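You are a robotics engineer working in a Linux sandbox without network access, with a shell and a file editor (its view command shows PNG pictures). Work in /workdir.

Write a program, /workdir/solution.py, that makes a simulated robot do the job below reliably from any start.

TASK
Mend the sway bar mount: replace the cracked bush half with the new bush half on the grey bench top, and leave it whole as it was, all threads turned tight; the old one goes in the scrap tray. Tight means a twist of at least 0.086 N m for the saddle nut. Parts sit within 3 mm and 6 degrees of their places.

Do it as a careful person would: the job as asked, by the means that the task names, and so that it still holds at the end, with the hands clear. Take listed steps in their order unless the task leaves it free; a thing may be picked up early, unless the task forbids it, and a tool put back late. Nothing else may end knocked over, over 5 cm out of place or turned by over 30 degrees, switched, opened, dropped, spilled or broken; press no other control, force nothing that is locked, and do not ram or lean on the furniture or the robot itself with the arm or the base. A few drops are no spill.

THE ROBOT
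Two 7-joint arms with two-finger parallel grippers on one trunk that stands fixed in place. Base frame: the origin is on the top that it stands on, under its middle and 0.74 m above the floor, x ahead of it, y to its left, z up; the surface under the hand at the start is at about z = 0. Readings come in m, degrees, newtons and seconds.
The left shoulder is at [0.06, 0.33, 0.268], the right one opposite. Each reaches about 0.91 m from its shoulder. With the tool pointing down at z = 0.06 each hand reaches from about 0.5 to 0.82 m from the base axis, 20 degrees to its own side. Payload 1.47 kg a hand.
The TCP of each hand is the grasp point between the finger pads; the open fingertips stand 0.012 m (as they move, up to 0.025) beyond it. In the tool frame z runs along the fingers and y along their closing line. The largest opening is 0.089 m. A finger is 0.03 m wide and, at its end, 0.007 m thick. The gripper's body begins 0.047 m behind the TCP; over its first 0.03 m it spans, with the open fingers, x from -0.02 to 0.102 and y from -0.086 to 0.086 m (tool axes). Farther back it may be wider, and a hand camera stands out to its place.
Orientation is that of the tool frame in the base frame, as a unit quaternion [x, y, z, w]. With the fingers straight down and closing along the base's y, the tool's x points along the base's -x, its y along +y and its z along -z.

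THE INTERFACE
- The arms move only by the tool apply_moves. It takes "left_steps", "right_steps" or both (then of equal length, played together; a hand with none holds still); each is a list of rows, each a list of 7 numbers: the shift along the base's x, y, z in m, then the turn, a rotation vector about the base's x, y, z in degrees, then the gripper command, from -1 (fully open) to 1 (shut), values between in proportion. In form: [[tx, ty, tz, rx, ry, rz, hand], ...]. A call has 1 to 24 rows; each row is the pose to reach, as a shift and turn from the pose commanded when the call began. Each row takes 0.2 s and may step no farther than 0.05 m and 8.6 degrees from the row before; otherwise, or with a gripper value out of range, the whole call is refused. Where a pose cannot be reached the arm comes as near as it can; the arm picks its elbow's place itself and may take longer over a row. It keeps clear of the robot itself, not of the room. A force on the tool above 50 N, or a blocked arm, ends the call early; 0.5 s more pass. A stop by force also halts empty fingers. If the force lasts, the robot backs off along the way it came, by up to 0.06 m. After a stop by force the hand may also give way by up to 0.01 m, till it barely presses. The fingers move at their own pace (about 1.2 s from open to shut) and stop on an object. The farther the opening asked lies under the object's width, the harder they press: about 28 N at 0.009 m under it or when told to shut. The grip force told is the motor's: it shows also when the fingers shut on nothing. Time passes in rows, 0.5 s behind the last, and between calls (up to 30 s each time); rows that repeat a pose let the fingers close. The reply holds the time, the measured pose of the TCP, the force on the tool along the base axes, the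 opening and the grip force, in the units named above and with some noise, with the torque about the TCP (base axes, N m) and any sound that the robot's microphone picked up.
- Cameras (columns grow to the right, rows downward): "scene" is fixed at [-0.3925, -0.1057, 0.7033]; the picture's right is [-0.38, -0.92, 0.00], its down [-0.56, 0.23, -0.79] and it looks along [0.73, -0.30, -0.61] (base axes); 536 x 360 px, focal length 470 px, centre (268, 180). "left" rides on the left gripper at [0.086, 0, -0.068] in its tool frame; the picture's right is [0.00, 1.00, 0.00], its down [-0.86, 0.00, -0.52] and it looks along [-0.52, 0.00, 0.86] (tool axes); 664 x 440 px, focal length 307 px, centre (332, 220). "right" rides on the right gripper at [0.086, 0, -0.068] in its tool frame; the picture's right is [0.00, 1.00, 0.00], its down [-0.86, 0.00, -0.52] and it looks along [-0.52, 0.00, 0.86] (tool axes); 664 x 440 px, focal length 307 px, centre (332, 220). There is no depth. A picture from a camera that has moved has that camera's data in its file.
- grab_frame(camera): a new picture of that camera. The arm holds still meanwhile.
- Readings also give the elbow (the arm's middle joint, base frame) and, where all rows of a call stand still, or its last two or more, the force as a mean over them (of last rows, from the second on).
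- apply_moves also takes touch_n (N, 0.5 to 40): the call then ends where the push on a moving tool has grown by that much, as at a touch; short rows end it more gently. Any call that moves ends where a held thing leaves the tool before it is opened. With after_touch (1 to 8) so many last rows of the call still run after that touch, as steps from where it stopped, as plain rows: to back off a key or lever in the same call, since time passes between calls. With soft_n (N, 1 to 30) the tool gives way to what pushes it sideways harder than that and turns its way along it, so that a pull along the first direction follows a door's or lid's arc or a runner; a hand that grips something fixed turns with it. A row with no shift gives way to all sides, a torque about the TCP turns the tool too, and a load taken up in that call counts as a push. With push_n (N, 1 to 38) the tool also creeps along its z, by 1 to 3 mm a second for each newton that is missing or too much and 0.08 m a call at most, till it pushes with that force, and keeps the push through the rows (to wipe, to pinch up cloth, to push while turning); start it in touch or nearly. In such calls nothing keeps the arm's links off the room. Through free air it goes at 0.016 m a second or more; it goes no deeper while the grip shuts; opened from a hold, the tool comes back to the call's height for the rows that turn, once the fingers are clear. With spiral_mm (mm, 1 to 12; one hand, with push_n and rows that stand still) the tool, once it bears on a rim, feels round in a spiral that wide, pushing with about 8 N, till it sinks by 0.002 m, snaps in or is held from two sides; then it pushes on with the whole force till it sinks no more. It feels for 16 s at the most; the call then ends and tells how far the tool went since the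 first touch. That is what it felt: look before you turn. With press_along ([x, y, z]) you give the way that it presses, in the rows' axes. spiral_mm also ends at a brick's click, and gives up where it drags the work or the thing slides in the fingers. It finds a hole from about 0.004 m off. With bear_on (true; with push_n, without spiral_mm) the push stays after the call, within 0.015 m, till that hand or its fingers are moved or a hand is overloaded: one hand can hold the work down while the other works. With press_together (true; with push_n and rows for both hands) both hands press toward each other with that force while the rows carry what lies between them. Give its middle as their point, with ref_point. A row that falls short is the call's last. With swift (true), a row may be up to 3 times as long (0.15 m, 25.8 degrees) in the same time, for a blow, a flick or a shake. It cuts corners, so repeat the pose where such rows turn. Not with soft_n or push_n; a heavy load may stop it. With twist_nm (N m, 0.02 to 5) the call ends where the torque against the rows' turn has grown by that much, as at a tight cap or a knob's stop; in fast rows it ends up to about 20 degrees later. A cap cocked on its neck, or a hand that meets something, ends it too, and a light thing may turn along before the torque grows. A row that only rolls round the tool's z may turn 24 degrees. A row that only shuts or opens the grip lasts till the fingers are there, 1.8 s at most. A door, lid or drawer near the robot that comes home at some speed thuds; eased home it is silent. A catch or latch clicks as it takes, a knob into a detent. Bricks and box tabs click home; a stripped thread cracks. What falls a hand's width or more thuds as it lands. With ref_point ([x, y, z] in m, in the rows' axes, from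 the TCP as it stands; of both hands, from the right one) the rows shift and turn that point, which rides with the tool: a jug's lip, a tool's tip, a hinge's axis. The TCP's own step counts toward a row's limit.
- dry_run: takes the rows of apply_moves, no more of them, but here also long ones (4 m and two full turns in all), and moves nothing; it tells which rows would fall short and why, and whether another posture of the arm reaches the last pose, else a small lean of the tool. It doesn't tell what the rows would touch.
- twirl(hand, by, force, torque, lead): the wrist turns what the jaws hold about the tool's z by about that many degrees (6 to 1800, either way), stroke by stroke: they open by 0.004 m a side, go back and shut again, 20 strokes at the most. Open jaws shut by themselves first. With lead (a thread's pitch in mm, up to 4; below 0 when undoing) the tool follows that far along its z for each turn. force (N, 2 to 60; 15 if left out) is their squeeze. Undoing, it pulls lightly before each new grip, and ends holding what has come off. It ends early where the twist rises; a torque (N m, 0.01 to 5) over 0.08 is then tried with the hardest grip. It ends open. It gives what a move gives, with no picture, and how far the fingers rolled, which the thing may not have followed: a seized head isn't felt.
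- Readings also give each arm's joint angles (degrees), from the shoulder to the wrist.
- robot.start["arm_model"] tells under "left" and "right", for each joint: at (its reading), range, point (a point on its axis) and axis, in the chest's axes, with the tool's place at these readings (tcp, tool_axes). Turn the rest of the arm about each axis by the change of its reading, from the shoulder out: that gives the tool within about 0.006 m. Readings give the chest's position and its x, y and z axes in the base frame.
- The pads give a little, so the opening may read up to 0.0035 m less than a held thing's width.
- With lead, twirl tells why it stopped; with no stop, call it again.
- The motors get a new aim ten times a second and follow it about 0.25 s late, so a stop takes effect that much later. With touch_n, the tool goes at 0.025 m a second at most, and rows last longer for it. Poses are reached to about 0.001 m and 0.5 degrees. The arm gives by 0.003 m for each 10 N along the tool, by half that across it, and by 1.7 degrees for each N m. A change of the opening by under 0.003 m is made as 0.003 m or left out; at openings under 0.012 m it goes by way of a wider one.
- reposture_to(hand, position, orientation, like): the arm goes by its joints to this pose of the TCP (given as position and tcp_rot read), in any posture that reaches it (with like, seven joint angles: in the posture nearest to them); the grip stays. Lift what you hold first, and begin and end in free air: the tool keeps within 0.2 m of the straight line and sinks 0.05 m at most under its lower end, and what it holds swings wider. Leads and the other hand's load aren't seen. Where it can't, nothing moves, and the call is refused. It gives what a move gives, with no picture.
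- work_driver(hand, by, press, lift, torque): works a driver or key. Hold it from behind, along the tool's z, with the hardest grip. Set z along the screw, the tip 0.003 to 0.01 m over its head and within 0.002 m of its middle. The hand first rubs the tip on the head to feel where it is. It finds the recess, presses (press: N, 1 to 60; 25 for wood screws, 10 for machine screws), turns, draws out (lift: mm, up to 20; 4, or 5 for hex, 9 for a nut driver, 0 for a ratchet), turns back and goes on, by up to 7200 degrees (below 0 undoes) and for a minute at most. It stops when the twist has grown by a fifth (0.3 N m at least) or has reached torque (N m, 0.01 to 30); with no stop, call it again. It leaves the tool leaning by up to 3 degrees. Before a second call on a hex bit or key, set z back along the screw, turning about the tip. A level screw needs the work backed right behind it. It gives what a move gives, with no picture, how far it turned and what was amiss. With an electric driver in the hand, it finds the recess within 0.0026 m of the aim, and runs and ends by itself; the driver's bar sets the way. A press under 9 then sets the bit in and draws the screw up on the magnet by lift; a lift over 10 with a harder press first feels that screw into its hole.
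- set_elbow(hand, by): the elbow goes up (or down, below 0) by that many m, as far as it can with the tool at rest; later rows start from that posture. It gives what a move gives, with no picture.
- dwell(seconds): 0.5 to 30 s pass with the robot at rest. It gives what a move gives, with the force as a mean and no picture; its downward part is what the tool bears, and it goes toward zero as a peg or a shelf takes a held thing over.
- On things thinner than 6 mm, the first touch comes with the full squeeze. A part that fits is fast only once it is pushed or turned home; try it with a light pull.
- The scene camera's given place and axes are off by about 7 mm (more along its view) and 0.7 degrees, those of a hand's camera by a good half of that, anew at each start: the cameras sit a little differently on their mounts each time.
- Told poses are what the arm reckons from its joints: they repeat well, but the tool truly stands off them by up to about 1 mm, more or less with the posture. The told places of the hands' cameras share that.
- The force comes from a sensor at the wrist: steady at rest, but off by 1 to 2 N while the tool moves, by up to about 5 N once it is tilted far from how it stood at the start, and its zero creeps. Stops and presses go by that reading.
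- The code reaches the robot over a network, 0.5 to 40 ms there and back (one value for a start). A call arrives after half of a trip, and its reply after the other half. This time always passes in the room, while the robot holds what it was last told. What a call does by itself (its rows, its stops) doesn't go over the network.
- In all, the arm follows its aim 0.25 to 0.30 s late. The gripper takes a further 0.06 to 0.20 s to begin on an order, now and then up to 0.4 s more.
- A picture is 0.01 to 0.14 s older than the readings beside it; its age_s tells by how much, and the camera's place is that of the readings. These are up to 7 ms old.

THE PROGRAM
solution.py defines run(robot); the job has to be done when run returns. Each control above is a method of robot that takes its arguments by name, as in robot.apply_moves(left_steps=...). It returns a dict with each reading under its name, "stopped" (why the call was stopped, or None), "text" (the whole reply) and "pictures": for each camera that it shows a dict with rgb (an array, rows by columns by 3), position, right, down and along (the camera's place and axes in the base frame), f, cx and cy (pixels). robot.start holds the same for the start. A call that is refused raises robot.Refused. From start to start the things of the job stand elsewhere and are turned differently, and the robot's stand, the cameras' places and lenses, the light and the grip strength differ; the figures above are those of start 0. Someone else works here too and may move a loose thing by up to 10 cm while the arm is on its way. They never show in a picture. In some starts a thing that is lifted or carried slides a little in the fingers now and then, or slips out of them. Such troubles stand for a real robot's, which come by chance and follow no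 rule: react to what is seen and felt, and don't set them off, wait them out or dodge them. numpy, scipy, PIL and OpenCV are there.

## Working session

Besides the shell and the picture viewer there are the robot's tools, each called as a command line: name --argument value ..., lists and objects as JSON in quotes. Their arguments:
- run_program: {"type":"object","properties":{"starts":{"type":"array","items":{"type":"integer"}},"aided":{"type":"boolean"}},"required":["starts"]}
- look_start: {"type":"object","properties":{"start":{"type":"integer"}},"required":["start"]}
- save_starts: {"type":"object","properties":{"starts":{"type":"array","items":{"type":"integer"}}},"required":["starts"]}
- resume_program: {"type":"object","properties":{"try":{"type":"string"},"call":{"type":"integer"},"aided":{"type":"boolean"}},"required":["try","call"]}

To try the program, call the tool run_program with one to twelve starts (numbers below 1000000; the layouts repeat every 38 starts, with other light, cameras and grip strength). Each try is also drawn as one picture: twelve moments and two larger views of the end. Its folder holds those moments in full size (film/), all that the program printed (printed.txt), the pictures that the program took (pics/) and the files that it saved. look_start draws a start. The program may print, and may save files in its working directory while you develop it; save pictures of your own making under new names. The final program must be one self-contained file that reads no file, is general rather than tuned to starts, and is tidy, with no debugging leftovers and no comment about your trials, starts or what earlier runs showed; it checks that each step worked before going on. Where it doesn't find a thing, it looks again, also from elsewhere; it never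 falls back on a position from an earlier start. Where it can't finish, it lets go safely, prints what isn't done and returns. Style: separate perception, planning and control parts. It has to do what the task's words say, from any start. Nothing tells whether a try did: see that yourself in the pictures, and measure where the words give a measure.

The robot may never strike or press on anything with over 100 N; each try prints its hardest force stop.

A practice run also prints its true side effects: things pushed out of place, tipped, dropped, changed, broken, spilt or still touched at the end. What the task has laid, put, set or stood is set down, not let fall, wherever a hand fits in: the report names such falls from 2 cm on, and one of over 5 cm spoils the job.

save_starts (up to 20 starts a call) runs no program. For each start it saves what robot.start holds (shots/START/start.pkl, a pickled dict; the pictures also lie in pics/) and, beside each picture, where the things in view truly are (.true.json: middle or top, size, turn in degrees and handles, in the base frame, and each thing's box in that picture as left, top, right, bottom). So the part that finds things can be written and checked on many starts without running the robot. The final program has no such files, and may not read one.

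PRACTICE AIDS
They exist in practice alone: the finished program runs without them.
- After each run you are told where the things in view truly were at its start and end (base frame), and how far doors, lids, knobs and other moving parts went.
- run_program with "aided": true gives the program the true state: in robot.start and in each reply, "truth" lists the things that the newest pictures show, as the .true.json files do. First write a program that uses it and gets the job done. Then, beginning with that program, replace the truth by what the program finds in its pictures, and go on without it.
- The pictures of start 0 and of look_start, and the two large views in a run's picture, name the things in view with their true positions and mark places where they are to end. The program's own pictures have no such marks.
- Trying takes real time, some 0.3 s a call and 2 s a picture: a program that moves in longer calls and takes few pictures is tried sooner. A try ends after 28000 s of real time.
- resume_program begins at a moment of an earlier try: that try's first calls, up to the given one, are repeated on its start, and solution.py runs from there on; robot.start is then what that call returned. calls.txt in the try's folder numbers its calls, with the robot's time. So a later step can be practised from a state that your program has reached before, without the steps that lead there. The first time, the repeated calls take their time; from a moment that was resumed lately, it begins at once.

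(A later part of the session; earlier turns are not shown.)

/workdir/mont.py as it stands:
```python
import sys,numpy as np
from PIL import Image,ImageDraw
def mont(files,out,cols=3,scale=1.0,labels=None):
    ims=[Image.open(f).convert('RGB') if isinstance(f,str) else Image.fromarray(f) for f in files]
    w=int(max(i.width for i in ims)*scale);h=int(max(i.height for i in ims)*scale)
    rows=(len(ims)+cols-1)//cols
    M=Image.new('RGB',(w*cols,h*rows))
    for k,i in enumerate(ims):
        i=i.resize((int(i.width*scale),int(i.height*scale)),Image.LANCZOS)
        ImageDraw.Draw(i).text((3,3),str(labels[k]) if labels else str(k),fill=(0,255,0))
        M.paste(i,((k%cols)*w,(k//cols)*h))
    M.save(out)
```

```bash
cd /workdir && cat src/h_hand.py
```

```text
# ---------------------------------------------------------------------------- control: handling parts

HARDEST_PULL = 38.0  # N


class Hand:
    """The working arm's skills: looking, taking, carrying and setting down."""

    def __init__(self, arm, scene):
        self.arm, self.scene = arm, scene
        self.planner = Planner(arm, scene)
        self.hold = None
        self.gape = FULL_OPENING

    def look(self):
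        return self.arm.picture(self.scene.camera_error)

    def expect(self, outcome, *wanted):
        if outcome == 'lost' and self.hold and not self.fits(self.hold):
            self.scene.poses[self.hold.name] = self.arm.pose @ self.hold.pose
            self.hold = None
            raise Mishap('it left the fingers')
        if outcome not in (wanted or ['done']):
            raise Mishap(f'a move ended as {outcome}')
        return outcome

    def travel(self, route, step=0.045):
        self.expect(self.arm.follow(thinned([self.arm.aim] + route), step))

    def go_to(self, goal):
        """Brings the empty hand to a pose, or as far above it as the things there ask for."""
        self.arm.asked = FULL_OPENING
        route = self.planner.route_to(goal)
        if route:
            self.travel(route)
        return bool(route)

    def view_over(self, point, z, strain=0.0, lean=0.0):
        yaw = bearing(point - self.arm.column) + self.arm.mirror * (POSTURES[self.arm.posture].yaw + strain)
        return pose_of(at_height(point, z), pointing_down(yaw) @ turned('y', lean))

    def take_posture(self, posture):
        """Changes the arm's posture high up and to the side, where nothing is in the way."""
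        point = self.arm.column + 0.32 * heading(-30 * self.arm.mirror)
        hub = pose_of(at_height(point, 0.38), pointing_down((POSTURES[posture].yaw - 30) * self.arm.mirror))
        if self.arm.posture != posture and self.go_to(self.view_over(point, 0.38)):
            self.arm.change_posture(posture, hub)
            note('posture', self.arm.posture, self.arm.reading('joint angles'))

    def withdraw(self):
        self.travel(self.planner.free_routes(self.arm.aim)[0][:1], 0.015)

    def locate(self, name):
        """Sees where a thing is: from here if it can, else from above and from farther off."""
        pictures = [self.look()]
        if self.scene.check(name, pictures):
            return
        centre = self.scene.middle(name)
        for z, strain, extent in ((0.2, 0, 0.13), (0.2, 70, 0.13), (0.26, -70, 0.2), (0.34, 30, 0.35), (0.34, -30, 0.45)):
            if self.go_to(self.view_over(centre, z, strain)):
                pictures = pictures[-2:] + [self.look()]
                if self.scene.search(name, pictures, extent):
                    return
        raise Trouble(f'the {name} is nowhere to be seen')

    def two_views(self, point):
        """Pictures of a place from two sides."""
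        self.arm.asked = FULL_OPENING
        first = float(np.clip(self.arm.wound, -65, 65))
        pictures = []
        for strain in (first, first - math.copysign(75, first)):
            if self.go_to(self.view_over(point, 0.12, strain)):
                pictures.append(self.look())
        return pictures

    def measure(self, name):
        """Sees just how a thing sits in the mount."""
        pictures = self.two_views(self.scene.middle(name))
        if len(pictures) < 2 or not self.scene.measure(name, pictures):
            self.locate(name)

    def reach_for(self, name, choose):
        """Grips a part, seen afresh from above, as a planning function chooses. Tells whether there is a way."""
        for _ in range(4):
            self.arm.asked = FULL_OPENING
            plan = choose()
            if not plan:
                return False
            _, hold, route = plan
            self.travel(route)
            before = self.scene.poses[name]
            self.locate(name)
            shift, turn = misfit(KINDS[name], self.scene.poses[name], before)
            if shift < 0.005 and turn < 6 and np.linalg.norm(difference(self.arm.aim, route[-1])) < 0.01:
                self.close_on(hold.tool_for(nearest_twin(KINDS[name], self.scene.poses[name], before)), hold)
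                return True
        raise Mishap(f'the {name} is never where it was')

    def close_on(self, tool, hold):
        upward = unit(UP - tool[:3, 1] * tool[2, 1])
        above = pose_of(tool[:3, 3] + upward * (self.arm.aim[2, 3] - tool[2, 3]), tool[:3, :3])
        self.arm.asked = self.gape = hold.gape
        self.expect(self.arm.play(filled([self.arm.aim, above], 0.02, 8.0) + [above] * 4))
        self.expect(self.arm.follow([tool], 0.004, touch_n=6), 'done', 'touch')
        if self.arm.aim[2, 3] - tool[2, 3] > 0.003:
            raise Mishap(f'the fingers met something on their way to the {hold.name}')
        self.arm.open_to(0)
        note('grip', hold.name, self.arm.opening, self.arm.reading('finger_force'), self.arm.force, self.arm.wound, 1000 * difference(tool, self.arm.pose)[:3])
        if not self.fits(hold):
            raise Mishap(f'the fingers did not close on the {hold.name} as they should')
        part = tool @ hold.pose
        part[:3, 3] += tool[:3, 1] * (tool[:3, 1] @ (self.arm.pose - tool)[:3, 3])
        self.hold = hold._replace(pose=np.linalg.inv(pose_of(self.arm.pose[:3, 3], tool[:3, :3])) @ part,
                                  squash=KINDS[hold.name].squash if self.arm.opening < 0.85 * hold.grip.width else 1.0)

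    def fits(self, hold):
        """Whether the fingers stand as they should on this part."""
        return hold.grip.width * KINDS[hold.name].squash - 0.004 < self.arm.opening < 1.12 * hold.grip.width

    def see_hold(self):
        """Sees how the part lies in the fingers. Gives the picture."""
        if not self.fits(self.hold):
            self.expect('lost')
        hold, picture = self.hold, self.look()
        shape = KINDS[hold.name].shape
        if hold.squash < 1:
            shape = shape.squashed(hold.grip.axis, hold.squash)
        seen = find_held(shape, picture.tool @ hold.pose, picture, self.scene.bodies(hold.name))
        note('held', hold.name, seen, self.arm.opening, 1000 * difference(hold.pose, np.linalg.inv(picture.tool) @ seen.pose))
        if seen.score > SURE - 0.1:
            self.hold = hold._replace(pose=np.linalg.inv(picture.tool) @ seen.pose)
        self.scene.poses[hold.name] = picture.tool @ self.hold.pose
        return picture

    def carry(self, places_for):
        """Carries the held part to above one of its places. Gives the part's pose there, or None if there is no way."""
        plan = self.planner.delivery(self.hold, places_for(self.hold), self.arm.aim, self.arm.wound)
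        if not plan:
            return None
        place, route = plan
        self.lift_to(route[0])
        self.travel(route, 0.02)
        return place @ self.hold.pose

    def lift_to(self, tool):
        """Raises the held part. One that does not come is left where it is."""
        start = self.arm.aim
        if self.expect(self.arm.follow([tool], 0.005, touch_n=HARDEST_PULL), 'done', 'touch', 'blocked') != 'done':
            name = self.hold.name
            self.arm.follow([start], 0.004, touch_n=HARDEST_PULL)
            self.let_go(self.scene.poses[name])
            raise Mishap(f'the {name} is stuck')

    def feel_down(self, tool, beyond, touch=4.0):
        """Lowers the hand onto a pose, and a little beyond, till it touches. Gives how far above the pose it is."""
        above = raised(tool, max(self.arm.aim[2, 3] - tool[2, 3], 0))
        if np.linalg.norm(difference(self.arm.aim, above) * [1, 1, 1, 0.05, 0.05, 0.05]) > 3e-4:
            self.expect(self.arm.play(filled([self.arm.aim, above], 0.01, 4.0) + [above]))
        outcome = self.expect(self.arm.follow([raised(tool, -beyond)], 0.002, touch_n=touch), 'done', 'touch')
        note('down', outcome, 1000 * difference(tool, self.arm.pose)[:3], self.arm.force)
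        return self.arm.pose[2, 3] - tool[2, 3]

    def lower(self, goal, early=0.002):
        """Lowers the held part toward a pose till it bears on something. Gives how far above that pose it is.

        A touch that comes earlier than expected may be a false one, and is tried once more.
        """
        tool = self.hold.tool_for(goal)
        gap = self.feel_down(tool, 0.012)
        if gap > early:
            gap = self.feel_down(tool, 0.012, 6.0)
        if gap < -0.011:
            raise Mishap(f'the {self.hold.name} meets nothing')
        return gap

    def let_go(self, pose):
        """Opens the fingers on a part that rests at about this pose, and gets clear."""
        self.scene.poses[self.hold.name] = pose
        self.hold = None
        self.arm.open_to(self.gape)
        self.withdraw()

    def set_aside(self):
        """Lays the held part on a free spot of the bench."""
        goal = self.carry(self.planner.on_bench)
        if goal is None:
            raise Trouble(f'there is no place to lay the {self.hold.name}')
        name = self.hold.name
        self.see_hold()
        if self.lower(goal) > 0.008:
            raise Mishap('something lies on that spot')
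        self.let_go(goal)
        self.locate(name)

    def take(self, name, places_for):
        """Takes a part so that it can go to one of its places, if need be by way of the bench or another posture."""
        for rank in (None, 0, 0, 0, 1, 0, 0, 2, 0, 0):
            if self.hold:
                return
            if rank is not None:
                self.take_posture(self.arm.postures_for([self.scene.middle(name), self.scene.middle('stand')])[rank])
            if self.reach_for(name, lambda: self.planner.transfer(name, places_for)):
                return
            if rank is not None and self.reach_for(name, lambda: self.planner.transfer(name, self.planner.on_bench)):
                self.set_aside()
        raise Trouble(f'the {name} is out of reach')

    def bring(self, name, places_for):
        """Brings a part to above one of its places. Gives its pose there."""
        self.take(name, places_for)
        goal = self.carry(places_for)
        if goal is None:
            self.set_aside()
            raise Mishap(f'the {name} needs another grip')
        return goal

    def aim_at_seat(self, goal):
        """The seated pose of the held part, as a fresh picture of part and mount gives it."""
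        name = self.hold.name
        offset = self.scene.mount_offset(self.see_hold(), name)
        note('offset', 1000 * difference(goal, offset @ goal))
        return offset @ goal

    def recover(self):
        """After a mishap: gets clear, and keeps what is still held."""
        if self.hold and self.fits(self.hold):
            start = self.arm.aim
            self.lift_to(self.planner.laden_routes(start, self.arm.wound, start, self.hold)[0][0])
        else:
            self.hold = None
            self.arm.open_to(max(self.gape, self.arm.asked))
            self.withdraw()

    def stand_down(self):
        """Lays down what is held, on a free spot or else on what is under it, and gets clear."""
        failures = Mishap, Trouble, self.arm.robot.Refused
        with suppress(*failures):
            if self.hold:
                self.set_aside()
        with suppress(*failures):
            if self.hold:
                self.arm.follow([pose_of(at_height(self.arm.aim[:3, 3], 0.025), self.arm.aim[:3, :3])], 0.003, touch_n=4)
            self.hold = None
            self.recover()
```

```bash
cd /workdir && cat src/i_job.py devnote.py resume.py lg.sh ed.py
```

```text
# ---------------------------------------------------------------------------- control: the job

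TIGHTEN_TO = 0.17  # N m, well over the least twist asked for
THREAD_LENGTH = 0.008
STACK = ['new half', 'bar', 'upper half', 'clamp']
PECKS = 0.0009 * np.array([(0, 0), (0, 0), (0, 1), (0, -1), (1, 0), (-1, 0)])  # shifts to try when a part does not go in
SURVEY = [  # rounds of views: azimuth and distance from the arm's column, and the hand's lean
    [(62, 0.33, 25), (25, 0.33, 25), (-20, 0.33, 25)],
    [(0, 0.25, 0), (45, 0.25, 0), (85, 0.26, 15), (-50, 0.3, 20)],
    [(-30, 0.42, 35), (15, 0.42, 35), (55, 0.45, 20)],
]
CLOSE_VIEWS = [(0.22, 0, 15), (0.14, -65, 0), (0.14, 0, 0), (0.14, 65, 0), (0.18, 30, -12)]  # height, strain, lean


def travel_of(turn):
    """How far a nut goes along its stud in a turn of so many degrees."""
    return PITCH * turn / 360


class Job:
    def __init__(self, robot):
        self.arm, self.idle = Arm(robot, 'right'), Arm(robot, 'left')
        self.scene = Scene([np.zeros(3), self.arm.column, self.idle.column])
        self.hand = Hand(self.arm, self.scene)
        self.planner = self.hand.planner
        self.fittings = dict.fromkeys(STACK, 0)
        self.strokes = dict.fromkeys(NUTS, LONG_STROKE)

    def steps(self):
        """What is to be done, in its order."""
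        steps = [('find the things', self.survey), ('make room', self.make_room), ('measure the mount', self.measure)]
        steps += [(f'take the {name} off', partial(self.take_off, name)) for name in NUTS + ['clamp', 'upper half', 'bar']]
        steps += [('lay the cracked half in the tray', self.scrap)]
        steps += [(f'fit the {name}', partial(self.fit, name)) for name in STACK]
        steps += [(f'tighten the {name}', partial(self.screw_on, name)) for name in NUTS]
        return steps + [('check the mount', self.inspect)]

    def attempt(self, step):
        for _ in range(8):
            try:
                return step()
            except (Mishap, self.arm.robot.Refused) as mishap:
                note('MISHAP', mishap)
                last = mishap
            with suppress(Mishap):
                self.hand.recover()
        raise Trouble(last)

    def draw_in_idle_arm(self):
        idle, start = self.idle, self.idle.aim
        drawn = idle.column + 0.25 * heading(bearing(start[:3, 3] - idle.column))
        idle.follow([pose_of(at_height(point, 0.42), start[:3, :3]) for point in (start[:3, 3], drawn)], 0.045)

    def turn_away_idle_arm(self, point):
        """Swings the idle hand round its column and stretches it, so that its shoulder and elbow are off a point."""
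        idle, azimuth = self.idle, bearing(point - self.idle.column) + 215
        swing = [idle.aim] + sweep(idle.aim, idle.column, azimuth - bearing(idle.aim[:3, 3] - idle.column), 8.0)
        idle.follow(swing + [pose_of(idle.column + 0.4 * heading(azimuth) + 0.52 * UP, swing[-1][:3, :3])], 0.03)
        note('idle', idle.reading('joint angles'), idle.reading('elbow'))

    def make_room(self):
        mount = self.scene.middle('stand')
        if np.linalg.norm((mount - self.idle.column)[:2]) < 0.45:
            self.turn_away_idle_arm(mount)

    def survey(self):
        self.draw_in_idle_arm()
        self.hand.travel([raised(self.arm.aim, max(0.38 - self.arm.aim[2, 3], 0))])
        pictures = []
        for views in SURVEY:
            self.scene.poses = {}
            for azimuth, radius, lean in views:
                if self.hand.go_to(self.hand.view_over(self.arm.column + radius * heading(azimuth), 0.38, 0, lean)):
                    pictures.append(self.hand.look())
            missing = self.scene.survey(pictures, self.arm.column + 0.28 * heading(30), 0.55)
            if not missing:
                return
        if missing != ['leaflet']:
            raise Trouble(f'the {missing[-1]} is nowhere to be seen')

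    def measure(self):
        mount = self.scene.middle('stand')
        self.hand.take_posture(self.arm.postures_for([mount])[0])
        pictures = []
        for z, strain, lean in CLOSE_VIEWS:
            if self.hand.go_to(self.hand.view_over(mount, z, strain, lean)):
                pictures.append(self.hand.look())
        if not self.scene.calibrate(pictures):
            raise Mishap('the mount does not show well enough')
        note('mount at', self.scene.poses['stand'][:3, 3], bearing(self.scene.poses['stand'][:, 0]), 1000 * difference(np.eye(4), self.scene.camera_error))

    def take_off(self, name):
        hand = self.hand
        if self.scene.is_on_stud(name) and not hand.hold:
            self.unscrew(name)
        hand.take(name, self.planner.on_bench)
        if name == 'bar' and self.scene.sits_true(name):
            self.scene.seats[name] = self.scene.seats[name] @ pose_of((0, 0, 0), turned('y', self.scene.off_seat(name)[1][1]))
        hand.set_aside()

    def scrap(self):
        hand = self.hand
        goal = hand.bring('cracked half', self.planner.in_tray)
        before, picture = self.scene.poses['tray'], hand.see_hold()
        if not self.scene.check('tray', [picture]) or misfit(KINDS['tray'], self.scene.poses['tray'], before)[0] > 0.012:
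            hand.set_aside()
            hand.locate('tray')
            raise Mishap('the tray has moved')
        if hand.lower(goal) > 0.006:
            raise Mishap('the cracked half does not reach the floor of the tray')
        hand.let_go(goal)
        hand.locate('cracked half')
        if not self.scene.is_over_tray(self.scene.middle('cracked half')):
            raise Mishap('the cracked half is not in the tray')

    def fit(self, name):
        """Seats a part and sees how it sits. One that is only a little off is seated anew a few times."""
        hand, scene = self.hand, self.scene
        under = STACK[:STACK.index(name)][-1:]
        if under and not scene.is_seated(under[0]):
            self.attempt(partial(self.fit, under[0]))
        self.fittings[name] += 1
        if self.put_in(name):
            hand.measure(name)
            if scene.sits_true(name) or scene.is_seated(name) and self.fittings[name] > 2:
                return
            if scene.is_seated(name) or self.fittings[name] % 3:
                raise Mishap(f'the {name} does not sit right')
            hand.take(name, self.planner.on_bench)
        hand.set_aside()
        if under:
            hand.measure(under[0])
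        raise Mishap(f'the {name} does not go home')

    def put_in(self, name):
        """Brings a part to its seat and lets go of it there. If it does not go in, it stays in the hand."""
        hand, scene = self.hand, self.scene
        goal = nearest_twin(KINDS[name], scene.seat(name), hand.bring(name, self.planner.on_seat))
        if name == 'clamp':
            goal[:2, 3] += 0.7 * (scene.poses['upper half'] - scene.seat('upper half'))[:2, 3]
        for x, y in PECKS:
            if self.sink_in(goal) if hand.hold.grip is BY_THE_RIMS else self.lay_in(goal @ pose_of((x, y, 0))):
                hand.let_go(goal)
                return True
            hand.travel([raised(self.arm.aim, 0.004)])
        return False

    def lay_in(self, goal):
        """Lowers the held part till it bears. A squeezed half rides high on the bar, and sinks as it springs open."""
        early = 0.002 if self.hand.hold.squash == 1 else 0.015
        return self.hand.lower(self.hand.aim_at_seat(goal), early) <= early

    def sink_in(self, goal):
        """Lowers the half into its seat as far as the fingers can go; it sinks the rest when they open.

        Its flanges have to be seen in line with the seat first, or they would jam as it springs open.
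        """
        hand = self.hand
        seat, lag = hand.aim_at_seat(goal), np.zeros(3)
        for tolerance in (0.0007, 0.0008, 0.001, 0.0013):
            tool = hand.hold.tool_for(seat)
            if hand.feel_down(pose_of(lag) @ raised(tool, self.planner.crowding(tool, hand.hold)), 0.0) > 0.002:
                return False
            seat, lag = hand.aim_at_seat(goal), 0.7 * at_height((self.arm.aim - self.arm.pose)[:3, 3], 0)
            shift, turn = difference(seat, self.scene.poses[hand.hold.name]).reshape(2, 3) @ seat[:3, :3]
            note('in line', 1000 * shift, np.degrees(turn))
            if abs(shift[1]) + 0.015 * np.linalg.norm(turn[::2]) < tolerance:
                return True
        return False

    def regrip(self, start):
        """The poses and openings that let a nut go, roll the hand back to a pose and grip again."""
        aim = self.arm.aim
        angle = wrap(tool_yaw(start) - tool_yaw(aim))
        over = rolled(start, -angle)
        poses = [aim] + filled([aim, over], 0.01, 6.0) + rolling(over, angle) + [start] * 2
        return poses, [self.hand.gape] * (len(poses) - 1) + [0]

    def work_nut(self, poses, openings=None, **options):
        outcome, hold = self.arm.play(poses, openings, **options), self.hand.hold
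        self.scene.poses[hold.name] = self.arm.aim @ hold.pose
        if outcome not in ('done', 'twist') or not self.hand.fits(hold):
            self.hand.hold = None
            raise Mishap(f'the fingers lost the flats of the {hold.name}')
        return outcome

    def stroke(self, start, angle):
        """Takes a new grip at a pose and turns the nut by an angle, anticlockwise as seen from above."""
        poses, openings = self.regrip(start)
        turn = rolling(start, angle)
        turn.append(raised(turn[-1], travel_of(angle)))
        self.work_nut(poses + turn, openings + [0] * len(turn))

    def comes_free(self):
        """Pulls lightly on the held nut. Tells whether it follows."""
        before, aim = self.arm.force[2], self.arm.aim
        self.hand.expect(self.arm.play([raised(aim, 0.003)] * 3))
        note('pull', before, self.arm.force[2])
        if abs(self.arm.force[2] - before) < 4.0:
            return True
        self.hand.expect(self.arm.play([aim]))
        return False

    def grip_on_stud(self, name, way):
        """Grips a nut on its stud so that it can be turned one way: by short strokes where room is scarce."""
        planner = self.planner
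        for planner.stroke in (LONG_STROKE, SHORT_STROKE):
            if self.hand.reach_for(name, lambda: planner.wrenching(name, way * planner.stroke)):
                return
        postures = self.arm.postures_for([self.scene.middle(name)])
        self.hand.take_posture(postures[postures.index(self.arm.posture) - 2])
        raise Mishap(f'the {name} is out of reach')

    def unscrew(self, name):
        self.grip_on_stud(name, 1)
        start, stroke = self.arm.aim, self.planner.stroke
        self.strokes[name] = stroke
        for _ in range(0, 8 * 360, stroke):
            self.stroke(start, stroke)
            start = raised(start, travel_of(stroke))
            if (self.scene.poses[name] - self.scene.seat(name))[2, 3] > THREAD_LENGTH - 0.0015 and self.comes_free():
                return
        raise Mishap(f'the {name} does not come off')

    def start_thread(self, name):
        """Sets a nut on its stud and turns it till it holds. Gives the hand's yaw before that turn."""
        hand, arm = self.hand, self.arm
        stroke = self.planner.stroke = self.strokes[name]
        seat = hand.aim_at_seat(hand.bring(name, self.planner.on_seat))
        rise = hand.lower(seat, THREAD_LENGTH + 0.002)
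        if abs(rise - THREAD_LENGTH) < 0.004:
            start = raised(arm.aim, -0.0008)
            turn = sweep(start, seat[:3, 3], -stroke, 8.0, -travel_of(stroke))
            hand.expect(arm.play([start] + turn + turn[-1:]))
            if not self.comes_free():
                self.scene.poses[name] = raised(spun(seat, seat[:3, 3], -stroke), THREAD_LENGTH - travel_of(stroke))
                return tool_yaw(start)
        hand.set_aside()
        raise Mishap(f'the {name} did not take the thread')

    def run_down(self, upright, rise):
        """Turns the gripped nut down from this far above its seat till it bears. Gives the twist's zero."""
        stroke = self.planner.stroke
        while rise > 0.002:
            self.stroke(raised(upright, rise), -stroke)
            note('stroke', rise * 1000, self.arm.twist, self.arm.force)
            rise -= travel_of(stroke)
        for _ in range(0, 4 * 360, stroke):
            self.work_nut(*self.regrip(raised(upright, rise)))
            rest = self.arm.twist
            outcome = self.work_nut(rolling(self.arm.aim, -stroke, 8.0), twist_nm=0.06)
            note('stroke', outcome, rise * 1000, rest, self.arm.twist, self.arm.force)
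            if outcome == 'twist':
                break
            rise = max(rise - travel_of(stroke), 0)
        return rest

    def tighten(self, rest):
        """Turns the gripped nut on in small steps. Tells whether it has come tight."""
        twists = [0, 0]
        while min(twists[-2:]) < TIGHTEN_TO and len(twists) < 24:
            self.work_nut([rolled(self.arm.aim, -1.2)] * 2)
            twists.append(self.arm.twist - rest)
        note('twists', np.array(twists))
        return min(twists[-2:]) >= TIGHTEN_TO

    def screw_on(self, name):
        hand, scene = self.hand, self.scene
        if scene.is_on_stud(name) and not hand.hold:
            self.grip_on_stud(name, -1)
            yaw = tool_yaw(self.arm.aim)
        else:
            yaw = self.start_thread(name)
        seat, grip = scene.seat(name), hand.hold.grip
        upright = pose_of(seat[:3, 3] + (NUT.shape.middle[2] - grip.depth + tip_reach(grip.width)) * UP, pointing_down(yaw))
        rest = self.run_down(upright, max((scene.poses[name] - seat)[2, 3], 0))
        if wrap(tool_yaw(self.arm.aim) - yaw) < 15 - self.planner.stroke:
            self.work_nut(*self.regrip(rolled(self.arm.aim, 60)))
        tight = self.tighten(rest)
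        hand.let_go(pose_of(seat[:3, 3], scene.poses[name][:3, :3]))
        hand.locate(name)
        if not tight or not scene.is_seated(name):
            raise Mishap(f'the {name} is not tight on its seat')

    def inspect(self):
        """Sees that the cracked half still lies in the tray, and that the mount is whole."""
        hand, scene = self.hand, self.scene
        hand.go_to(hand.view_over(scene.middle('tray'), 0.2))
        for name in ('tray', 'cracked half'):
            hand.locate(name)
        if not scene.is_over_tray(scene.middle('cracked half')):
            self.scrap()
        pictures = hand.two_views(scene.middle('stand'))
        hand.travel([raised(self.arm.aim, 0.1)])
        for name in ['clamp', 'bar'] + NUTS:
            if not (scene.check(name, pictures) and scene.is_seated(name)):
                raise Trouble(f'the {name} is not seen in its place')


def run(robot):
    job = Job(robot)
    steps = job.steps()
    for index, (words, step) in enumerate(steps):
        note('STEP', words, job.arm.reply['clock'], job, index)
        try:
            job.attempt(step)
        except Trouble as trouble:
            job.hand.stand_down()
            print(f'Stopped: {trouble}. Not done: ' + '; '.join(words for words, _ in steps[index:]) + '.')
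            return
    print('The mount is mended.')
import time as _time
_LOG=open('log.txt','w'); _T0=_time.time()
def note(*items):
    out=[]
    if items[0]=='STEP':
        import pickle; job,index=items[-2:]; items=items[:-2]+(index,)
        pickle.dump(dict(poses=job.scene.poses,seats=job.scene.seats,err=job.scene.camera_error,posture=job.arm.posture,mounts=job.arm.camera_mounts,aim=job.arm.aim,asked=job.arm.asked,clock=job.arm.reply['clock']),open(f'state{index}.pkl','wb'))
    for i in items:
        if isinstance(i,Sighting): i='%s y%.1f t%.1f e%.2f c%.2f n%d s%.2f'%(i.pose[:3,3].round(4),bearing(i.pose[:,0]),math.degrees(math.acos(np.clip(i.pose[2,2],-1,1))),i.edges,i.colour,i.count,i.score)
        elif isinstance(i,np.ndarray): i=i.round(4 if np.abs(i).max()<.6 else 1).tolist()
        elif isinstance(i,float): i=round(i,4)
        out.append(str(i))
    print(' '.join(out),file=_LOG,flush=True)
    if items[0] in ('MISHAP',): print(' '.join(out))
_play=Arm.play
def _logged(self,*a,**k):
    o=_play(self,*a,**k)
    if o not in ('done','touch','twist'): note('!!',o,self.reply['stopped'],[v for key,v in self.reply.items() if 'reach' in key])
    for key in self.reply:
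        if 'sound' in key or 'heard' in key: note('sound',self.reply[key])
    return o
Arm.play=_logged
_can=Arm.can_follow
def _canlog(self,poses):
    poses=list(poses); box=[]; robot=self.robot
    class Spy:
        Refused=robot.Refused
        def dry_run(s,**k):
            try: r=robot.dry_run(**k)
            except robot.Refused as e: box.append('REFUSED '+str(e)); raise
            box.append(r['text']); return r
    self.robot=Spy()
    try: ok=_can(self,poses)
    finally: self.robot=robot
    if not ok: note('no:',poses[-1][:3,3],round(self.strain(poses[-1])),box[0][:260].replace('\n',' '))
    return ok
Arm.can_follow=_canlog
_pic=Arm.picture
def _piclog(self,*a,**k):
    p=_pic(self,*a,**k); note('pic t=%.1f real=%.0f'%(self.reply['clock'],_time.time()-_T0)); return p
Arm.picture=_piclog
"""resume.py RUN STEP : builds solution.py that goes on from that step; prints the call number"""
import sys,glob,pickle,os,re
d=glob.glob(f'runs/{sys.argv[1]}*')[0]; k=int(sys.argv[2]); st=pickle.load(open(f'{d}/state{k}.pkl','rb'))
calls=[(int(l.split()[0]),float(l.split()[1]),l.split()[3]) for l in open(d+'/calls.txt')]
c=[n for n,t,w in calls if t<=st['clock']+.051 and w!='grab_frame' and w!='dry_run'][-1]
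open('/tmp/res.py','w').write(f'''
_steps=Job.steps
def _resumed(job):
    import pickle; st=pickle.loads({pickle.dumps(st)!r})
    job.scene.poses,job.scene.seats,job.scene.camera_error=st['poses'],st['seats'],st['err']
    job.arm.posture,job.arm.camera_mounts,job.arm.aim,job.arm.asked=st['posture'],st['mounts'],st['aim'],st['asked']
    return [(w,(f if {k}<=i<{sys.argv[3] if len(sys.argv)>3 else 99} else (lambda:None))) for i,(w,f) in enumerate(_steps(job))]
Job.steps=_resumed
_init=Arm.__init__
def _arm_init(self,robot,side):
    if 'arm_model' not in robot.start:
        robot.start['arm_model']={{'right':{{'point':[[.06,-.33,0]]}},'left':{{'point':[[.06,.33,0]]}}}}; robot.start.setdefault('chest position',[0,0,.268])
    _init(self,robot,side)
Arm.__init__=_arm_init
''')
os.system('./build.sh devnote.py /tmp/res.py'); print(os.path.basename(d),'call',c)
#!/bin/bash
# lg.sh RUN_start [from-pattern] [width]: condensed log
grep -v "^pic" runs/$1*/log.txt | sed -n "/${2:-STEP}/,\$p" | sed -E 's/right hand would fall short: //; s/the arm would meet //; s/\(1 is at the shoulder\)//; s/; (no clear|another posture).*//; s/row (([0-9]+, ){2})([0-9]+, )+/row \1../' | cut -c1-${3:-170} | awk '{k=$1" "$2" "$3" "$4" "$5; if(k!=p || $1!="no:")print; p=k}'
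def sub(f,a,b,n=1):
    f='/workdir/src/'+f if '/' not in f else f
    s=open(f).read(); assert s.count(a)>=1,(f,a[:60]); open(f,'w').write(s.replace(a,b) if n==0 else s.replace(a,b,n))
def between(f,a,b,new):
    """replaces from the text a up to (not including) the text b"""
    f='/workdir/src/'+f; s=open(f).read(); i=s.index(a); j=s.index(b,i+1) if b else len(s); open(f,'w').write(s[:i]+new+s[j:])
```

```bash
cd /workdir && cp -r src /tmp/src_039 && ./lg.sh 039_start12 "STEP fit the new" 220 | head -70
```

```text
STEP fit the new half 341.6 9
no: [0.0142, -0.2133, 0.0417] -67 row 2, 3, ..8 (row 2: joint 2, 4 at its end ; short by 0.032 m and 9.0 degrees
no: [0.0142, -0.2133, 0.0417] 113 row 2, 3, ..9 (row 2: joint 2, 4 at its end ; short by 0.033 m and 15.0 degrees
posture elbow left [-133.4, -26.5, 73.5, 94.3, -154.6, -93.3, 89.7]
no: [0.0142, -0.2133, 0.0417] 53 row 1, 2, ..15 (row 1: the robot's body; short by 0.046 m and 4.0 degrees
no: [0.0142, -0.2133, 0.0417] -127 row 1, 3, ..15 (row 1: the robot's body; short by 0.054 m and 11.0 degrees
no: [0.019, -0.2087, 0.0289] 56 row 1, 2, ..15 (row 1: the robot's body; short by 0.047 m and 5.0 degrees
no: [0.2819, -0.2946, 0.0289] 1 row 15, 16, ..24 (row 15: the robot's body; short by 0.018 m and 12.0 degrees
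new half [ 0.0148 -0.2056  0.0286] y133.4 t0.0 e0.87 c0.97 n171 s0.90
no: [0.0148, -0.2056, 0.0416] 53 row 2, 3 (row 2: the robot's body; short by 0.006 m and 5.0 degrees
no: [0.2825, -0.2868, 0.029] -1 row 9, 10, ..17 (row 9: the robot's body; short by 0.004 m and 3.0 degrees
new half [ 0.0142 -0.2059  0.0285] y133.2 t0.0 e0.84 c0.93 n171 s0.87
grip new half 0.0488 22.9 [1.2, -0.7, 4.2] 55.5671 [1.7, 0.7, 2.2]
no: [0.2813, -0.2887, 0.0312] -1 row 8, 9, ..13 (row 8: the robot's body; short by 0.027 m and 17.0 degrees
held new half [ 0.2843 -0.28    0.0385] y-19.8 t0.3 e0.79 c1.00 n136 s0.86 0.0465 [0.8, -0.3, -0.0, 2.4, 1.8, -6.0]
down touch [0.2, 0.6, 0.9] [-0.2, -0.4, 0.7]
new half [ 0.2844 -0.2803  0.0286] y-20.5 t0.0 e0.84 c0.99 n171 s0.89
refused elbow right it found no way there; nothing moved
posture elbow left [44.5, 29.5, -107.9, 94.6, -151.7, -94.6, 86.3]
new half [ 0.2845 -0.2806  0.0284] y-20.5 t0.0 e0.87 c1.00 n186 s0.91
grip new half 0.042 23.3 [-0.0, -0.5, 3.3] -2.913 [0.8, -0.2, 1.8]
held new half [0.1691 0.0701 0.0986] y90.4 t2.1 e0.81 c0.97 n136 s0.86 0.042 [0.9, -0.2, 3.1, 0.6, 37.1, -0.8]
stand [0.1696 0.0703 0.    ] y-89.9 t0.1 e0.66 c0.99 n382 s0.77
offset [-0.0, 0.2, -0.0, 0.0, -0.6, -0.3]
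down done [0.179, 0.1142, -0.0958] [0.2, -0.1, -0.4]
held new half [0.1694 0.0705 0.0565] y90.3 t0.3 e0.81 c0.97 n136 s0.86 0.042 [0.2, -0.0, -0.0, 0.5, 0.9, 1.2]
stand [ 1.70e-01  7.04e-02 -1.00e-04] y-89.9 t0.1 e0.61 c0.99 n317 s0.73
offset [0.4, 0.3, -0.1, 0.3, -1.3, -0.8]
in line [0.2, 0.5, 7.9] [-0.0787, -0.1306, 0.2426]
measured new half [0.1737 0.0703 0.0486] y90.3 t0.5 e0.85 c1.00 n364 s0.90 [-0.4, 4.1, -0.1] [0.2423, 0.3933, 0.1425]
MISHAP the new half does not sit right
new half [0.1738 0.0698 0.0487] y90.0 t0.5 e0.85 c0.95 n144 s0.89
grip new half 0.044 27.7 [0.53, -0.25, 0.56] -44.1293 [0.2388, 0.0518, -0.0861]
MISHAP the new half is stuck
new half [0.1737 0.0701 0.0488] y89.9 t0.5 e0.82 c0.95 n143 s0.87
grip new half 0.044 27.8 [0.08, -0.42, 0.54] -44.2412 [0.2925, -0.1696, -0.3492]
MISHAP the new half is stuck
new half [0.1738 0.07   0.0489] y89.8 t0.5 e0.82 c0.95 n143 s0.86
grip new half 0.044 26.9 [2.2, -0.5, 0.7] -44.2798 [0.1701, 0.0357, -0.251]
MISHAP the new half is stuck
new half [0.1737 0.07   0.0489] y89.9 t0.5 e0.84 c0.94 n143 s0.87
grip new half 0.044 27.4 [1.9, -0.3, 0.8] -44.2 [0.1675, -0.0647, -0.0163]
MISHAP the new half is stuck
new half [0.1739 0.0701 0.049 ] y89.8 t0.5 e0.81 c0.96 n143 s0.86
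grip new half 0.044 27.3 [1.9, -0.1, 0.7] -44.2981 [0.0969, 0.0456, 0.2147]
MISHAP the new half is stuck
new half [0.1735 0.0703 0.0491] y89.8 t0.6 e0.84 c0.96 n143 s0.88
grip new half 0.044 27.5 [2.1, -0.2, 0.9] -44.3566 [0.3, -0.0, 0.6]
MISHAP the new half is stuck
new half [0.1736 0.0706 0.0492] y89.9 t0.6 e0.84 c0.96 n142 s0.88
grip new half 0.044 27.5 [2.9, -0.4, 0.5] -44.2411 [0.2681, 0.2527, 0.3636]
MISHAP the new half is stuck
```

```bash
cd /workdir && ./lg.sh 039_start20 "STEP take the upper" 220 | head -60; grep -h "^held new half\|^in line\|^measured new\|^grip new" runs/03[5-9]_start*/log.txt | cut -c1-200
```

```text
STEP take the upper half off 273.1 6
upper half [ 0.17   -0.0302  0.0486] y89.9 t179.9 e0.83 c1.00 n146 s0.88
grip upper half 0.058 27.6 [0.0, -0.3, 0.7] -70.0081 [0.3081, -0.0475, 0.0249]
!! lost stopped in row 16 (right hand): the held thing left the tool; the commanded pose is now the measured one []
MISHAP it left the fingers
upper half [0.181  0.1285 0.0217] y169.2 t179.8 e0.17 c0.47 n178 s0.27
found upper half [ 1.958e-01  1.247e-01 -1.000e-04] y-15.0 t180.0 e0.80 c0.99 n372 s0.86
upper half [ 0.1958  0.1244 -0.0002] y164.8 t180.0 e0.82 c0.99 n176 s0.88
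grip upper half 0.0418 23.3 [-0.3, -0.4, 2.6] 1.4225 [3.1, -1.8, -3.6]
grip new half 0.0403 25.0 [-0.4, 0.4, 3.3] -79.7758 [0.3, -0.8, 1.3]
held new half [ 0.2114 -0.2555  0.1019] y-45.1 t0.4 e0.81 c0.92 n122 s0.84 0.04 [-0.8, 0.0, 0.1, 0.4, 4.7, -1.0]
held new half [ 0.2128 -0.2551  0.0596] y-45.1 t0.5 e0.84 c0.87 n122 s0.85 0.04 [-0.1, 0.0, 0.0, 2.0, 2.7, -2.1]
in line [0.6, 0.5, 11.1] [0.4896, -0.1134, -0.1065]
measured new half [ 0.2128 -0.2549  0.0489] y-44.8 t1.4 e0.81 c0.99 n329 s0.87 [0.4, 0.7, 0.2] [1.3, -0.7, 0.3]
grip new half 0.0413 23.9 [-0.6, 0.5, 2.8] -69.9327 [0.6, 0.3, 1.7]
held new half [ 0.1759 -0.2191  0.1025] y-45.0 t0.3 e0.87 c0.98 n123 s0.90 0.0408 [-1.0, -0.3, -0.0, 1.5, 2.4, -0.6]
held new half [ 0.1767 -0.2188  0.0593] y-45.2 t0.2 e0.88 c0.97 n123 s0.91 0.0408 [0.2, -0.0, -0.0, -0.3, -1.1, 0.9]
in line [-0.1, 0.7, 10.7] [0.3029, -0.0206, -0.1513]
held new half [ 0.1766 -0.2187  0.0594] y-45.2 t0.2 e0.89 c0.97 n123 s0.91 0.0408 [0.0, -0.0, -0.0, 0.1, 0.4, -0.7]
in line [-0.2, 1.0, 10.8] [0.3511, 0.0541, -0.0776]
held new half [ 0.1761 -0.2197  0.0593] y-45.2 t0.2 e0.87 c0.97 n123 s0.90 0.0408 [0.0, 0.0, -0.0, -0.8, 0.2, 1.1]
in line [0.1, 0.4, 10.6] [0.4046, 0.0542, -0.0898]
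measured new half [ 0.1767 -0.2182  0.0488] y-45.1 t0.8 e0.86 c0.97 n325 s0.90 [-0.5, 1.1, 0.2] [0.7, -0.4, -0.0]
grip new half 0.041 24.6 [-1.0, -0.2, 2.9] 22.0571 [0.5, 0.6, 1.6]
held new half [ 0.2115 -0.2535  0.1031] y135.3 t0.2 e0.90 c0.97 n124 s0.92 0.041 [0.4, -0.1, 0.0, -0.2, 0.3, -3.2]
held new half [ 0.2123 -0.2541  0.0597] y135.1 t0.1 e0.88 c0.93 n124 s0.90 0.041 [0.1, -0.0, 0.0, -0.7, -1.3, 1.0]
in line [-0.1, -0.7, 11.1] [-0.2983, 0.0564, 0.0005]
held new half [ 0.2122 -0.2538  0.0597] y135.1 t0.1 e0.88 c0.93 n124 s0.90 0.041 [0.1, 0.0, 0.0, -0.9, -1.6, 0.5]
in line [0.2, -0.8, 11.3] [-0.2512, 0.0718, -0.0592]
held new half [ 0.2122 -0.2539  0.0597] y135.1 t0.1 e0.90 c0.93 n124 s0.91 0.041 [-0.0, 0.0, 0.0, -0.9, -0.4, 0.2]
in line [0.3, -0.8, 11.4] [-0.2774, 0.1392, -0.0791]
measured new half [ 0.212  -0.2548  0.0482] y134.9 t0.2 e0.90 c0.95 n326 s0.92 [0.2688, 0.0385, -0.5728] [0.2857, -0.0325, -0.2036]
grip new half 0.04 24.3 [0.3, 0.6, 3.3] 53.8619 [1.0, -0.2, 1.9]
held new half [ 0.2121 -0.256   0.1027] y134.5 t0.5 e0.85 c0.97 n121 s0.89 0.04 [-0.7, -0.1, 0.1, -0.6, 4.4, 2.0]
held new half [ 0.2124 -0.255   0.0596] y135.1 t0.1 e0.85 c0.96 n121 s0.89 0.04 [-0.1, -0.0, 0.0, -0.4, 2.6, -0.9]
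in line [-0.4, -0.7, 10.7] [0.027, -0.0413, 0.0831]
held new half [ 0.2124 -0.2551  0.0593] y135.1 t0.1 e0.85 c0.96 n121 s0.89 0.04 [-0.1, 0.0, 0.0, -0.1, 2.2, -0.1]
in line [-0.4, -1.1, 10.4] [-0.1386, -0.0315, 0.0354]
held new half [ 0.2115 -0.2563  0.0591] y135.0 t0.0 e0.82 c0.96 n121 s0.87 0.04 [0.1, -0.0, -0.0, -0.8, -0.5, 0.2]
in line [-0.7, -0.1, 10.1] [-0.1523, 0.0364, -0.0126]
measured new half [ 0.2122 -0.255   0.0484] y134.8 t0.5 e0.86 c0.98 n328 s0.90 [0.4639, -0.2391, -0.3394] [0.4974, 0.0645, -0.0652]
grip new half 0.0316 25.8 [0.2, 0.4, 3.4] 41.3334 [-1.2, 0.4, 0.9]
held new half [ 0.2588 -0.4543  0.0396] y-80.6 t0.9 e0.79 c0.89 n106 s0.83 0.0316 [0.3, 0.1, -1.5, 10.0, 13.9, 3.2]
grip new half 0.0415 24.8 [0.7, 0.2, 3.5] -78.3518 [0.9, 0.2, 1.6]
held new half [ 0.2597 -0.4513  0.0393] y-0.1 t0.2 e0.81 c0.96 n127 s0.86 0.0415 [0.0, -0.1, -0.1, -0.2, 1.8, 2.9]
grip new half 0.0415 24.7 [-0.2, 0.0, 4.0] 0.9869 [1.5, 0.0, 2.1]
held new half [ 0.26   -0.4507  0.0413] y-0.2 t0.1 e0.82 c0.96 n128 s0.87 0.0415 [0.6, -0.1, -0.1, 0.9, 2.7, 1.9]
grip new half 0.0425 24.0 [0.4, -0.1, 2.2] 1.3184 [1.2, -0.1, 1.5]
held new half [ 0.2603 -0.4499  0.0397] y-0.3 t0.3 e0.87 c0.95 n125 s0.90 0.0412 [0.9, -0.1, 1.4, 5.1, 9.7, 0.9]
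grip new half 0.0415 24.1 [-0.2, 0.2, 4.0] 0.2455 [0.2, -0.3, 2.2]
held new half [ 0.2605 -0.4484  0.0413] y-0.3 t0.2 e0.79 c0.97 n136 s0.85 0.0415 [0.5, -0.2, -0.1, 0.7, 2.8, 0.6]
grip new half 0.0415 24.4 [0.2, -0.1, 2.7] 0.404 [0.4, -0.7, 1.5]
held new half [ 0.2602 -0.4491  0.0409] y-0.3 t0.1 e0.82 c0.96 n130 s0.87 0.0415 [1.1, -0.1, -0.1, -0.7, 1.8, 3.5]
grip new half 0.0416 23.9 [-0.5, 0.3, 3.7] 78.1904 [0.6, 0.1, 2.0]
held new half [ 0.2127 -0.2542  0.1032] y134.7 t0.3 e0.76 c0.93 n130 s0.82 0.0416 [0.4, -0.1, -0.1, -1.4, 3.5, 4.0]
held new half [ 0.2127 -0.2547  0.0592] y134.6 t0.4 e0.74 c0.93 n130 s0.80 0.0416 [0.1, 0.0, -0.0, -1.2, -0.8, 2.4]
in line [-0.4, -1.2, 10.4] [0.2764, -0.0266, -0.3432]
held new half [ 0.2118 -0.2557  0.0591] y135.0 t0.4 e0.78 c0.93 n130 s0.83 0.0416 [0.0622, 0.0097, -0.0464, 0.0233, -0.2964, 0.5771]
in line [-0.6, -0.3, 10.3] [0.2722, -0.0492, 0.1034]
measured new half [ 0.2116 -0.2555  0.0492] y135.0 t0.6 e0.86 c0.98 n328 s0.90 [0.5, -0.8, 0.5] [0.5647, -0.2621, 0.0051]
grip new half 0.0467 24.7 [1.8, -0.9, 4.9] 55.6304 [1.3, 0.2, 2.1]
held new half [ 0.2852 -0.2786  0.0369] y-20.6 t5.9 e0.80 c0.99 n137 s0.86 0.0465 [1.1, -0.1, 2.7, -2.1, -106.3, 3.1]
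grip new half 0.042 24.5 [-0.1, -0.2, 3.4] -2.243 [0.4, 0.1, 2.0]
held new half [0.1696 0.0702 0.1021] y89.7 t0.1 e0.77 c0.97 n124 s0.83 0.0415 [0.0, -0.1, -0.1, -1.6, 3.3, 2.7]
held new half [0.1693 0.0701 0.0593] y89.7 t0.3 e0.78 c0.96 n125 s0.84 0.0415 [0.0, -0.0, -0.0, 0.6, 2.6, -1.5]
in line [-0.4, 0.6, 10.8] [0.4023, 0.1728, -0.1829]
held new half [0.1693 0.0703 0.0596] y89.8 t0.3 e0.76 c0.96 n132 s0.83 0.0415 [0.0, -0.0, -0.0, 1.0, 1.2, -1.3]
in line [-0.4, 0.9, 11.2] [0.5313, 0.231, -0.066]
held new half [0.1697 0.0705 0.0595] y89.7 t0.3 e0.79 c0.96 n124 s0.85 0.0415 [-0.0, 0.0, -0.0, 0.4, 1.0, 1.3]
in line [-0.6, 0.8, 11.2] [0.1743, 0.3733, -0.1029]
measured new half [0.1703 0.071  0.0484] y89.8 t0.6 e0.85 c1.00 n364 s0.90 [-1.1, 0.7, -0.3] [0.2075, 0.4803, -0.1553]
grip new half 0.0488 22.9 [1.2, -0.7, 4.2] 55.5671 [1.7, 0.7, 2.2]
held new half [ 0.2843 -0.28    0.0385] y-19.8 t0.3 e0.79 c1.00 n136 s0.86 0.0465 [0.8, -0.3, -0.0, 2.4, 1.8, -6.0]
grip new half 0.042 23.3 [-0.0, -0.5, 3.3] -2.913 [0.8, -0.2, 1.8]
held new half [0.1691 0.0701 0.0986] y90.4 t2.1 e0.81 c0.97 n136 s0.86 0.042 [0.9, -0.2, 3.1, 0.6, 37.1, -0.8]
held new half [0.1694 0.0705 0.0565] y90.3 t0.3 e0.81 c0.97 n136 s0.86 0.042 [0.2, -0.0, -0.0, 0.5, 0.9, 1.2]
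in line [0.2, 0.5, 7.9] [-0.0787, -0.1306, 0.2426]
measured new half [0.1737 0.0703 0.0486] y90.3 t0.5 e0.85 c1.00 n364 s0.90 [-0.4, 4.1, -0.1] [0.2423, 0.3933, 0.1425]
grip new half 0.044 27.7 [0.53, -0.25, 0.56] -44.1293 [0.2388, 0.0518, -0.0861]
grip new half 0.044 27.8 [0.08, -0.42, 0.54] -44.2412 [0.2925, -0.1696, -0.3492]
grip new half 0.044 26.9 [2.2, -0.5, 0.7] -44.2798 [0.1701, 0.0357, -0.251]
grip new half 0.044 27.4 [1.9, -0.3, 0.8] -44.2 [0.1675, -0.0647, -0.0163]
grip new half 0.044 27.3 [1.9, -0.1, 0.7] -44.2981 [0.0969, 0.0456, 0.2147]
grip new half 0.044 27.5 [2.1, -0.2, 0.9] -44.3566 [0.3, -0.0, 0.6]
grip new half 0.044 27.5 [2.9, -0.4, 0.5] -44.2411 [0.2681, 0.2527, 0.3636]
grip new half 0.0415 25.4 [0.0, -0.0, 3.0] 20.9104 [0.0, 0.2, 1.7]
held new half [ 0.2124 -0.2538  0.1024] y134.5 t0.3 e0.78 c0.92 n125 s0.82 0.0413 [0.4, 0.1, -0.1, -0.2, 1.2, 7.6]
held new half [ 0.212  -0.254   0.0599] y134.8 t0.5 e0.82 c0.90 n126 s0.85 0.0413 [0.0, -0.0, -0.1, 0.2, -0.6, 1.9]
in line [0.6, -0.5, 11.1] [-0.1033, 0.398, 0.0438]
measured new half [ 0.2108 -0.2545  0.0473] y134.3 t0.5 e0.83 c0.96 n309 s0.87 [-1.3, -0.4, -1.5] [0.5442, 0.292, -0.4896]
grip new half 0.0412 25.0 [-0.6, -0.9, 3.6] -98.2632 [0.1, 0.5, 2.2]
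held new half [0.1701 0.17   0.1031] y89.7 t0.2 e0.83 c0.96 n123 s0.87 0.0408 [0.1, -0.2, -0.1, 0.2, 4.4, 1.8]
held new half [0.1701 0.1701 0.0593] y89.7 t0.3 e0.87 c0.95 n124 s0.89 0.0408 [0.1, -0.1, -0.1, -0.3, 1.7, -1.4]
in line [-0.0, -0.3, 10.4] [-0.2963, 0.0961, -0.1678]
measured new half [0.1705 0.1701 0.0495] y89.7 t1.0 e0.86 c0.99 n334 s0.91 [-0.5, 0.1, 0.8] [0.6, 0.8, -0.2]
grip new half 0.0409 25.5 [0.4, -1.5, 3.2] -75.4035 [-0.1, -0.1, 1.7]
held new half [0.1702 0.1701 0.1018] y90.3 t0.3 e0.84 c0.91 n122 s0.86 0.0403 [-0.3, -0.1, 0.1, 2.3, 2.5, -2.5]
held new half [0.1703 0.1705 0.0592] y90.3 t0.3 e0.89 c0.90 n123 s0.89 0.0403 [0.2, -0.0, 0.0, 1.1, -1.1, 0.5]
in line [0.0, -0.3, 10.4] [-0.2309, -0.2268, 0.2254]
measured new half [0.1698 0.1705 0.0488] y90.7 t0.4 e0.87 c1.00 n328 s0.92 [-0.0923, -0.171, 0.0251] [0.3441, 0.1248, 0.5733]
grip new half 0.042 24.7 [-0.6, 0.4, 2.7] -74.1944 [0.9, 0.5, 1.8]
held new half [ 0.2122 -0.2546  0.1026] y-44.7 t0.2 e0.81 c0.95 n135 s0.85 0.0416 [-0.1, -0.1, -0.1, -2.5, 4.0, 0.2]
held new half [ 0.2128 -0.254   0.0593] y-45.3 t0.2 e0.81 c0.93 n131 s0.85 0.0416 [0.2, 0.0, -0.0, -2.1, 1.1, 6.9]
in line [0.3, 1.0, 10.6] [0.2499, 0.0408, -0.2431]
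held new half [ 0.2119 -0.2542  0.06  ] y-45.3 t0.3 e0.81 c0.93 n130 s0.85 0.0416 [-0.0, 0.0, -0.0, -1.3, 0.4, 0.2]
in line [-0.3, 0.3, 11.3] [0.3299, -0.029, -0.2611]
measured new half [ 0.2112 -0.2547  0.0483] y-45.1 t0.4 e0.85 c0.96 n327 s0.88 [-0.7, -0.7, -0.5] [0.4862, 0.2059, -0.0525]
```

```bash
cd /workdir && cat dev.py && ls runs/039_start12/pics | head -5 && ls runs/039_start12/pics | wc -l && grep -c "^pic" runs/039_start12/log.txt && cat runs/039_start12/pics/$(ls runs/039_start12/pics | grep json | sed -n 5p)
```

```text
import glob,json,time,pickle,sys
for _f in sorted(glob.glob('/workdir/src/[a-z]*_*.py')): exec(compile(open(_f).read(),_f,'exec'))
from mont import mont
def shot(f):
    c=json.load(open(f.replace('.png','.json'))); c={k:np.array(v) for k,v in c.items()}; c['rgb']=cv2.imread(f)[...,::-1].copy(); return c
CAM=pose_of([.0865,0,-.068],Rot.from_matrix(np.column_stack([[0,1,0],[-.857,0,-.515],[-.515,0,.857]])).as_matrix())
def pic(f,err=None,w=.0888):
    p=Picture(shot(f) if isinstance(f,str) else f,err)
    if abs(p.focal-306.6)<.2: p.blockers=[(finger_shape(w),p.told@np.linalg.inv(CAM))]
    return p
def overlay(pic,bodies,s=2,box=None,gamma=1.4):
    im=(255*(pic.rgb/255)**(1/gamma)).astype('u1'); im=cv2.resize(im,None,fx=s,fy=s,interpolation=cv2.INTER_CUBIC)
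    allp=[]
    for i,(sh,po) in enumerate(bodies):
        p,w=pic.outline(sh,po,bodies[:i]+bodies[i+1:])
        uv=pic.project(p); allp.append(uv)
        for u,v in (uv+.5)*s-.5: cv2.circle(im,(int(round(u)),int(round(v))),1,[(0,255,0),(0,255,255),(255,0,255),(80,120,255),(255,255,255)][i%5],-1)
    if isinstance(box,str):
        a=np.vstack(allp); box=np.r_[np.maximum(a.min(0)-20,0),a.max(0)+20].astype(int)
    if box is not None: im=im[box[1]*s:box[3]*s,box[0]*s:box[2]*s]
    return im
def show(s):
    if s is None: return 'None'
    return '%s yaw %.1f tilt %.1f  e %.2f c %.2f n %d s %.2f'%(s.pose[:3,3].round(4),bearing(s.pose[:,0]),math.degrees(math.acos(np.clip(s.pose[2,2],-1,1))),s.edges,s.colour,s.count,s.score)
000_left.json
000_left.png
000_right.json
000_right.png
000_scene.json
90
42
{"position": [0.4033, -0.1707, 0.4786], "right": [0.4215, -0.9068, -0.0081], "down": [-0.9011, -0.4199, 0.1077], "along": [-0.101, -0.0381, -0.9942], "f": 306.6, "cx": 332.0, "cy": 220.0, "age_s": 0.042}
```

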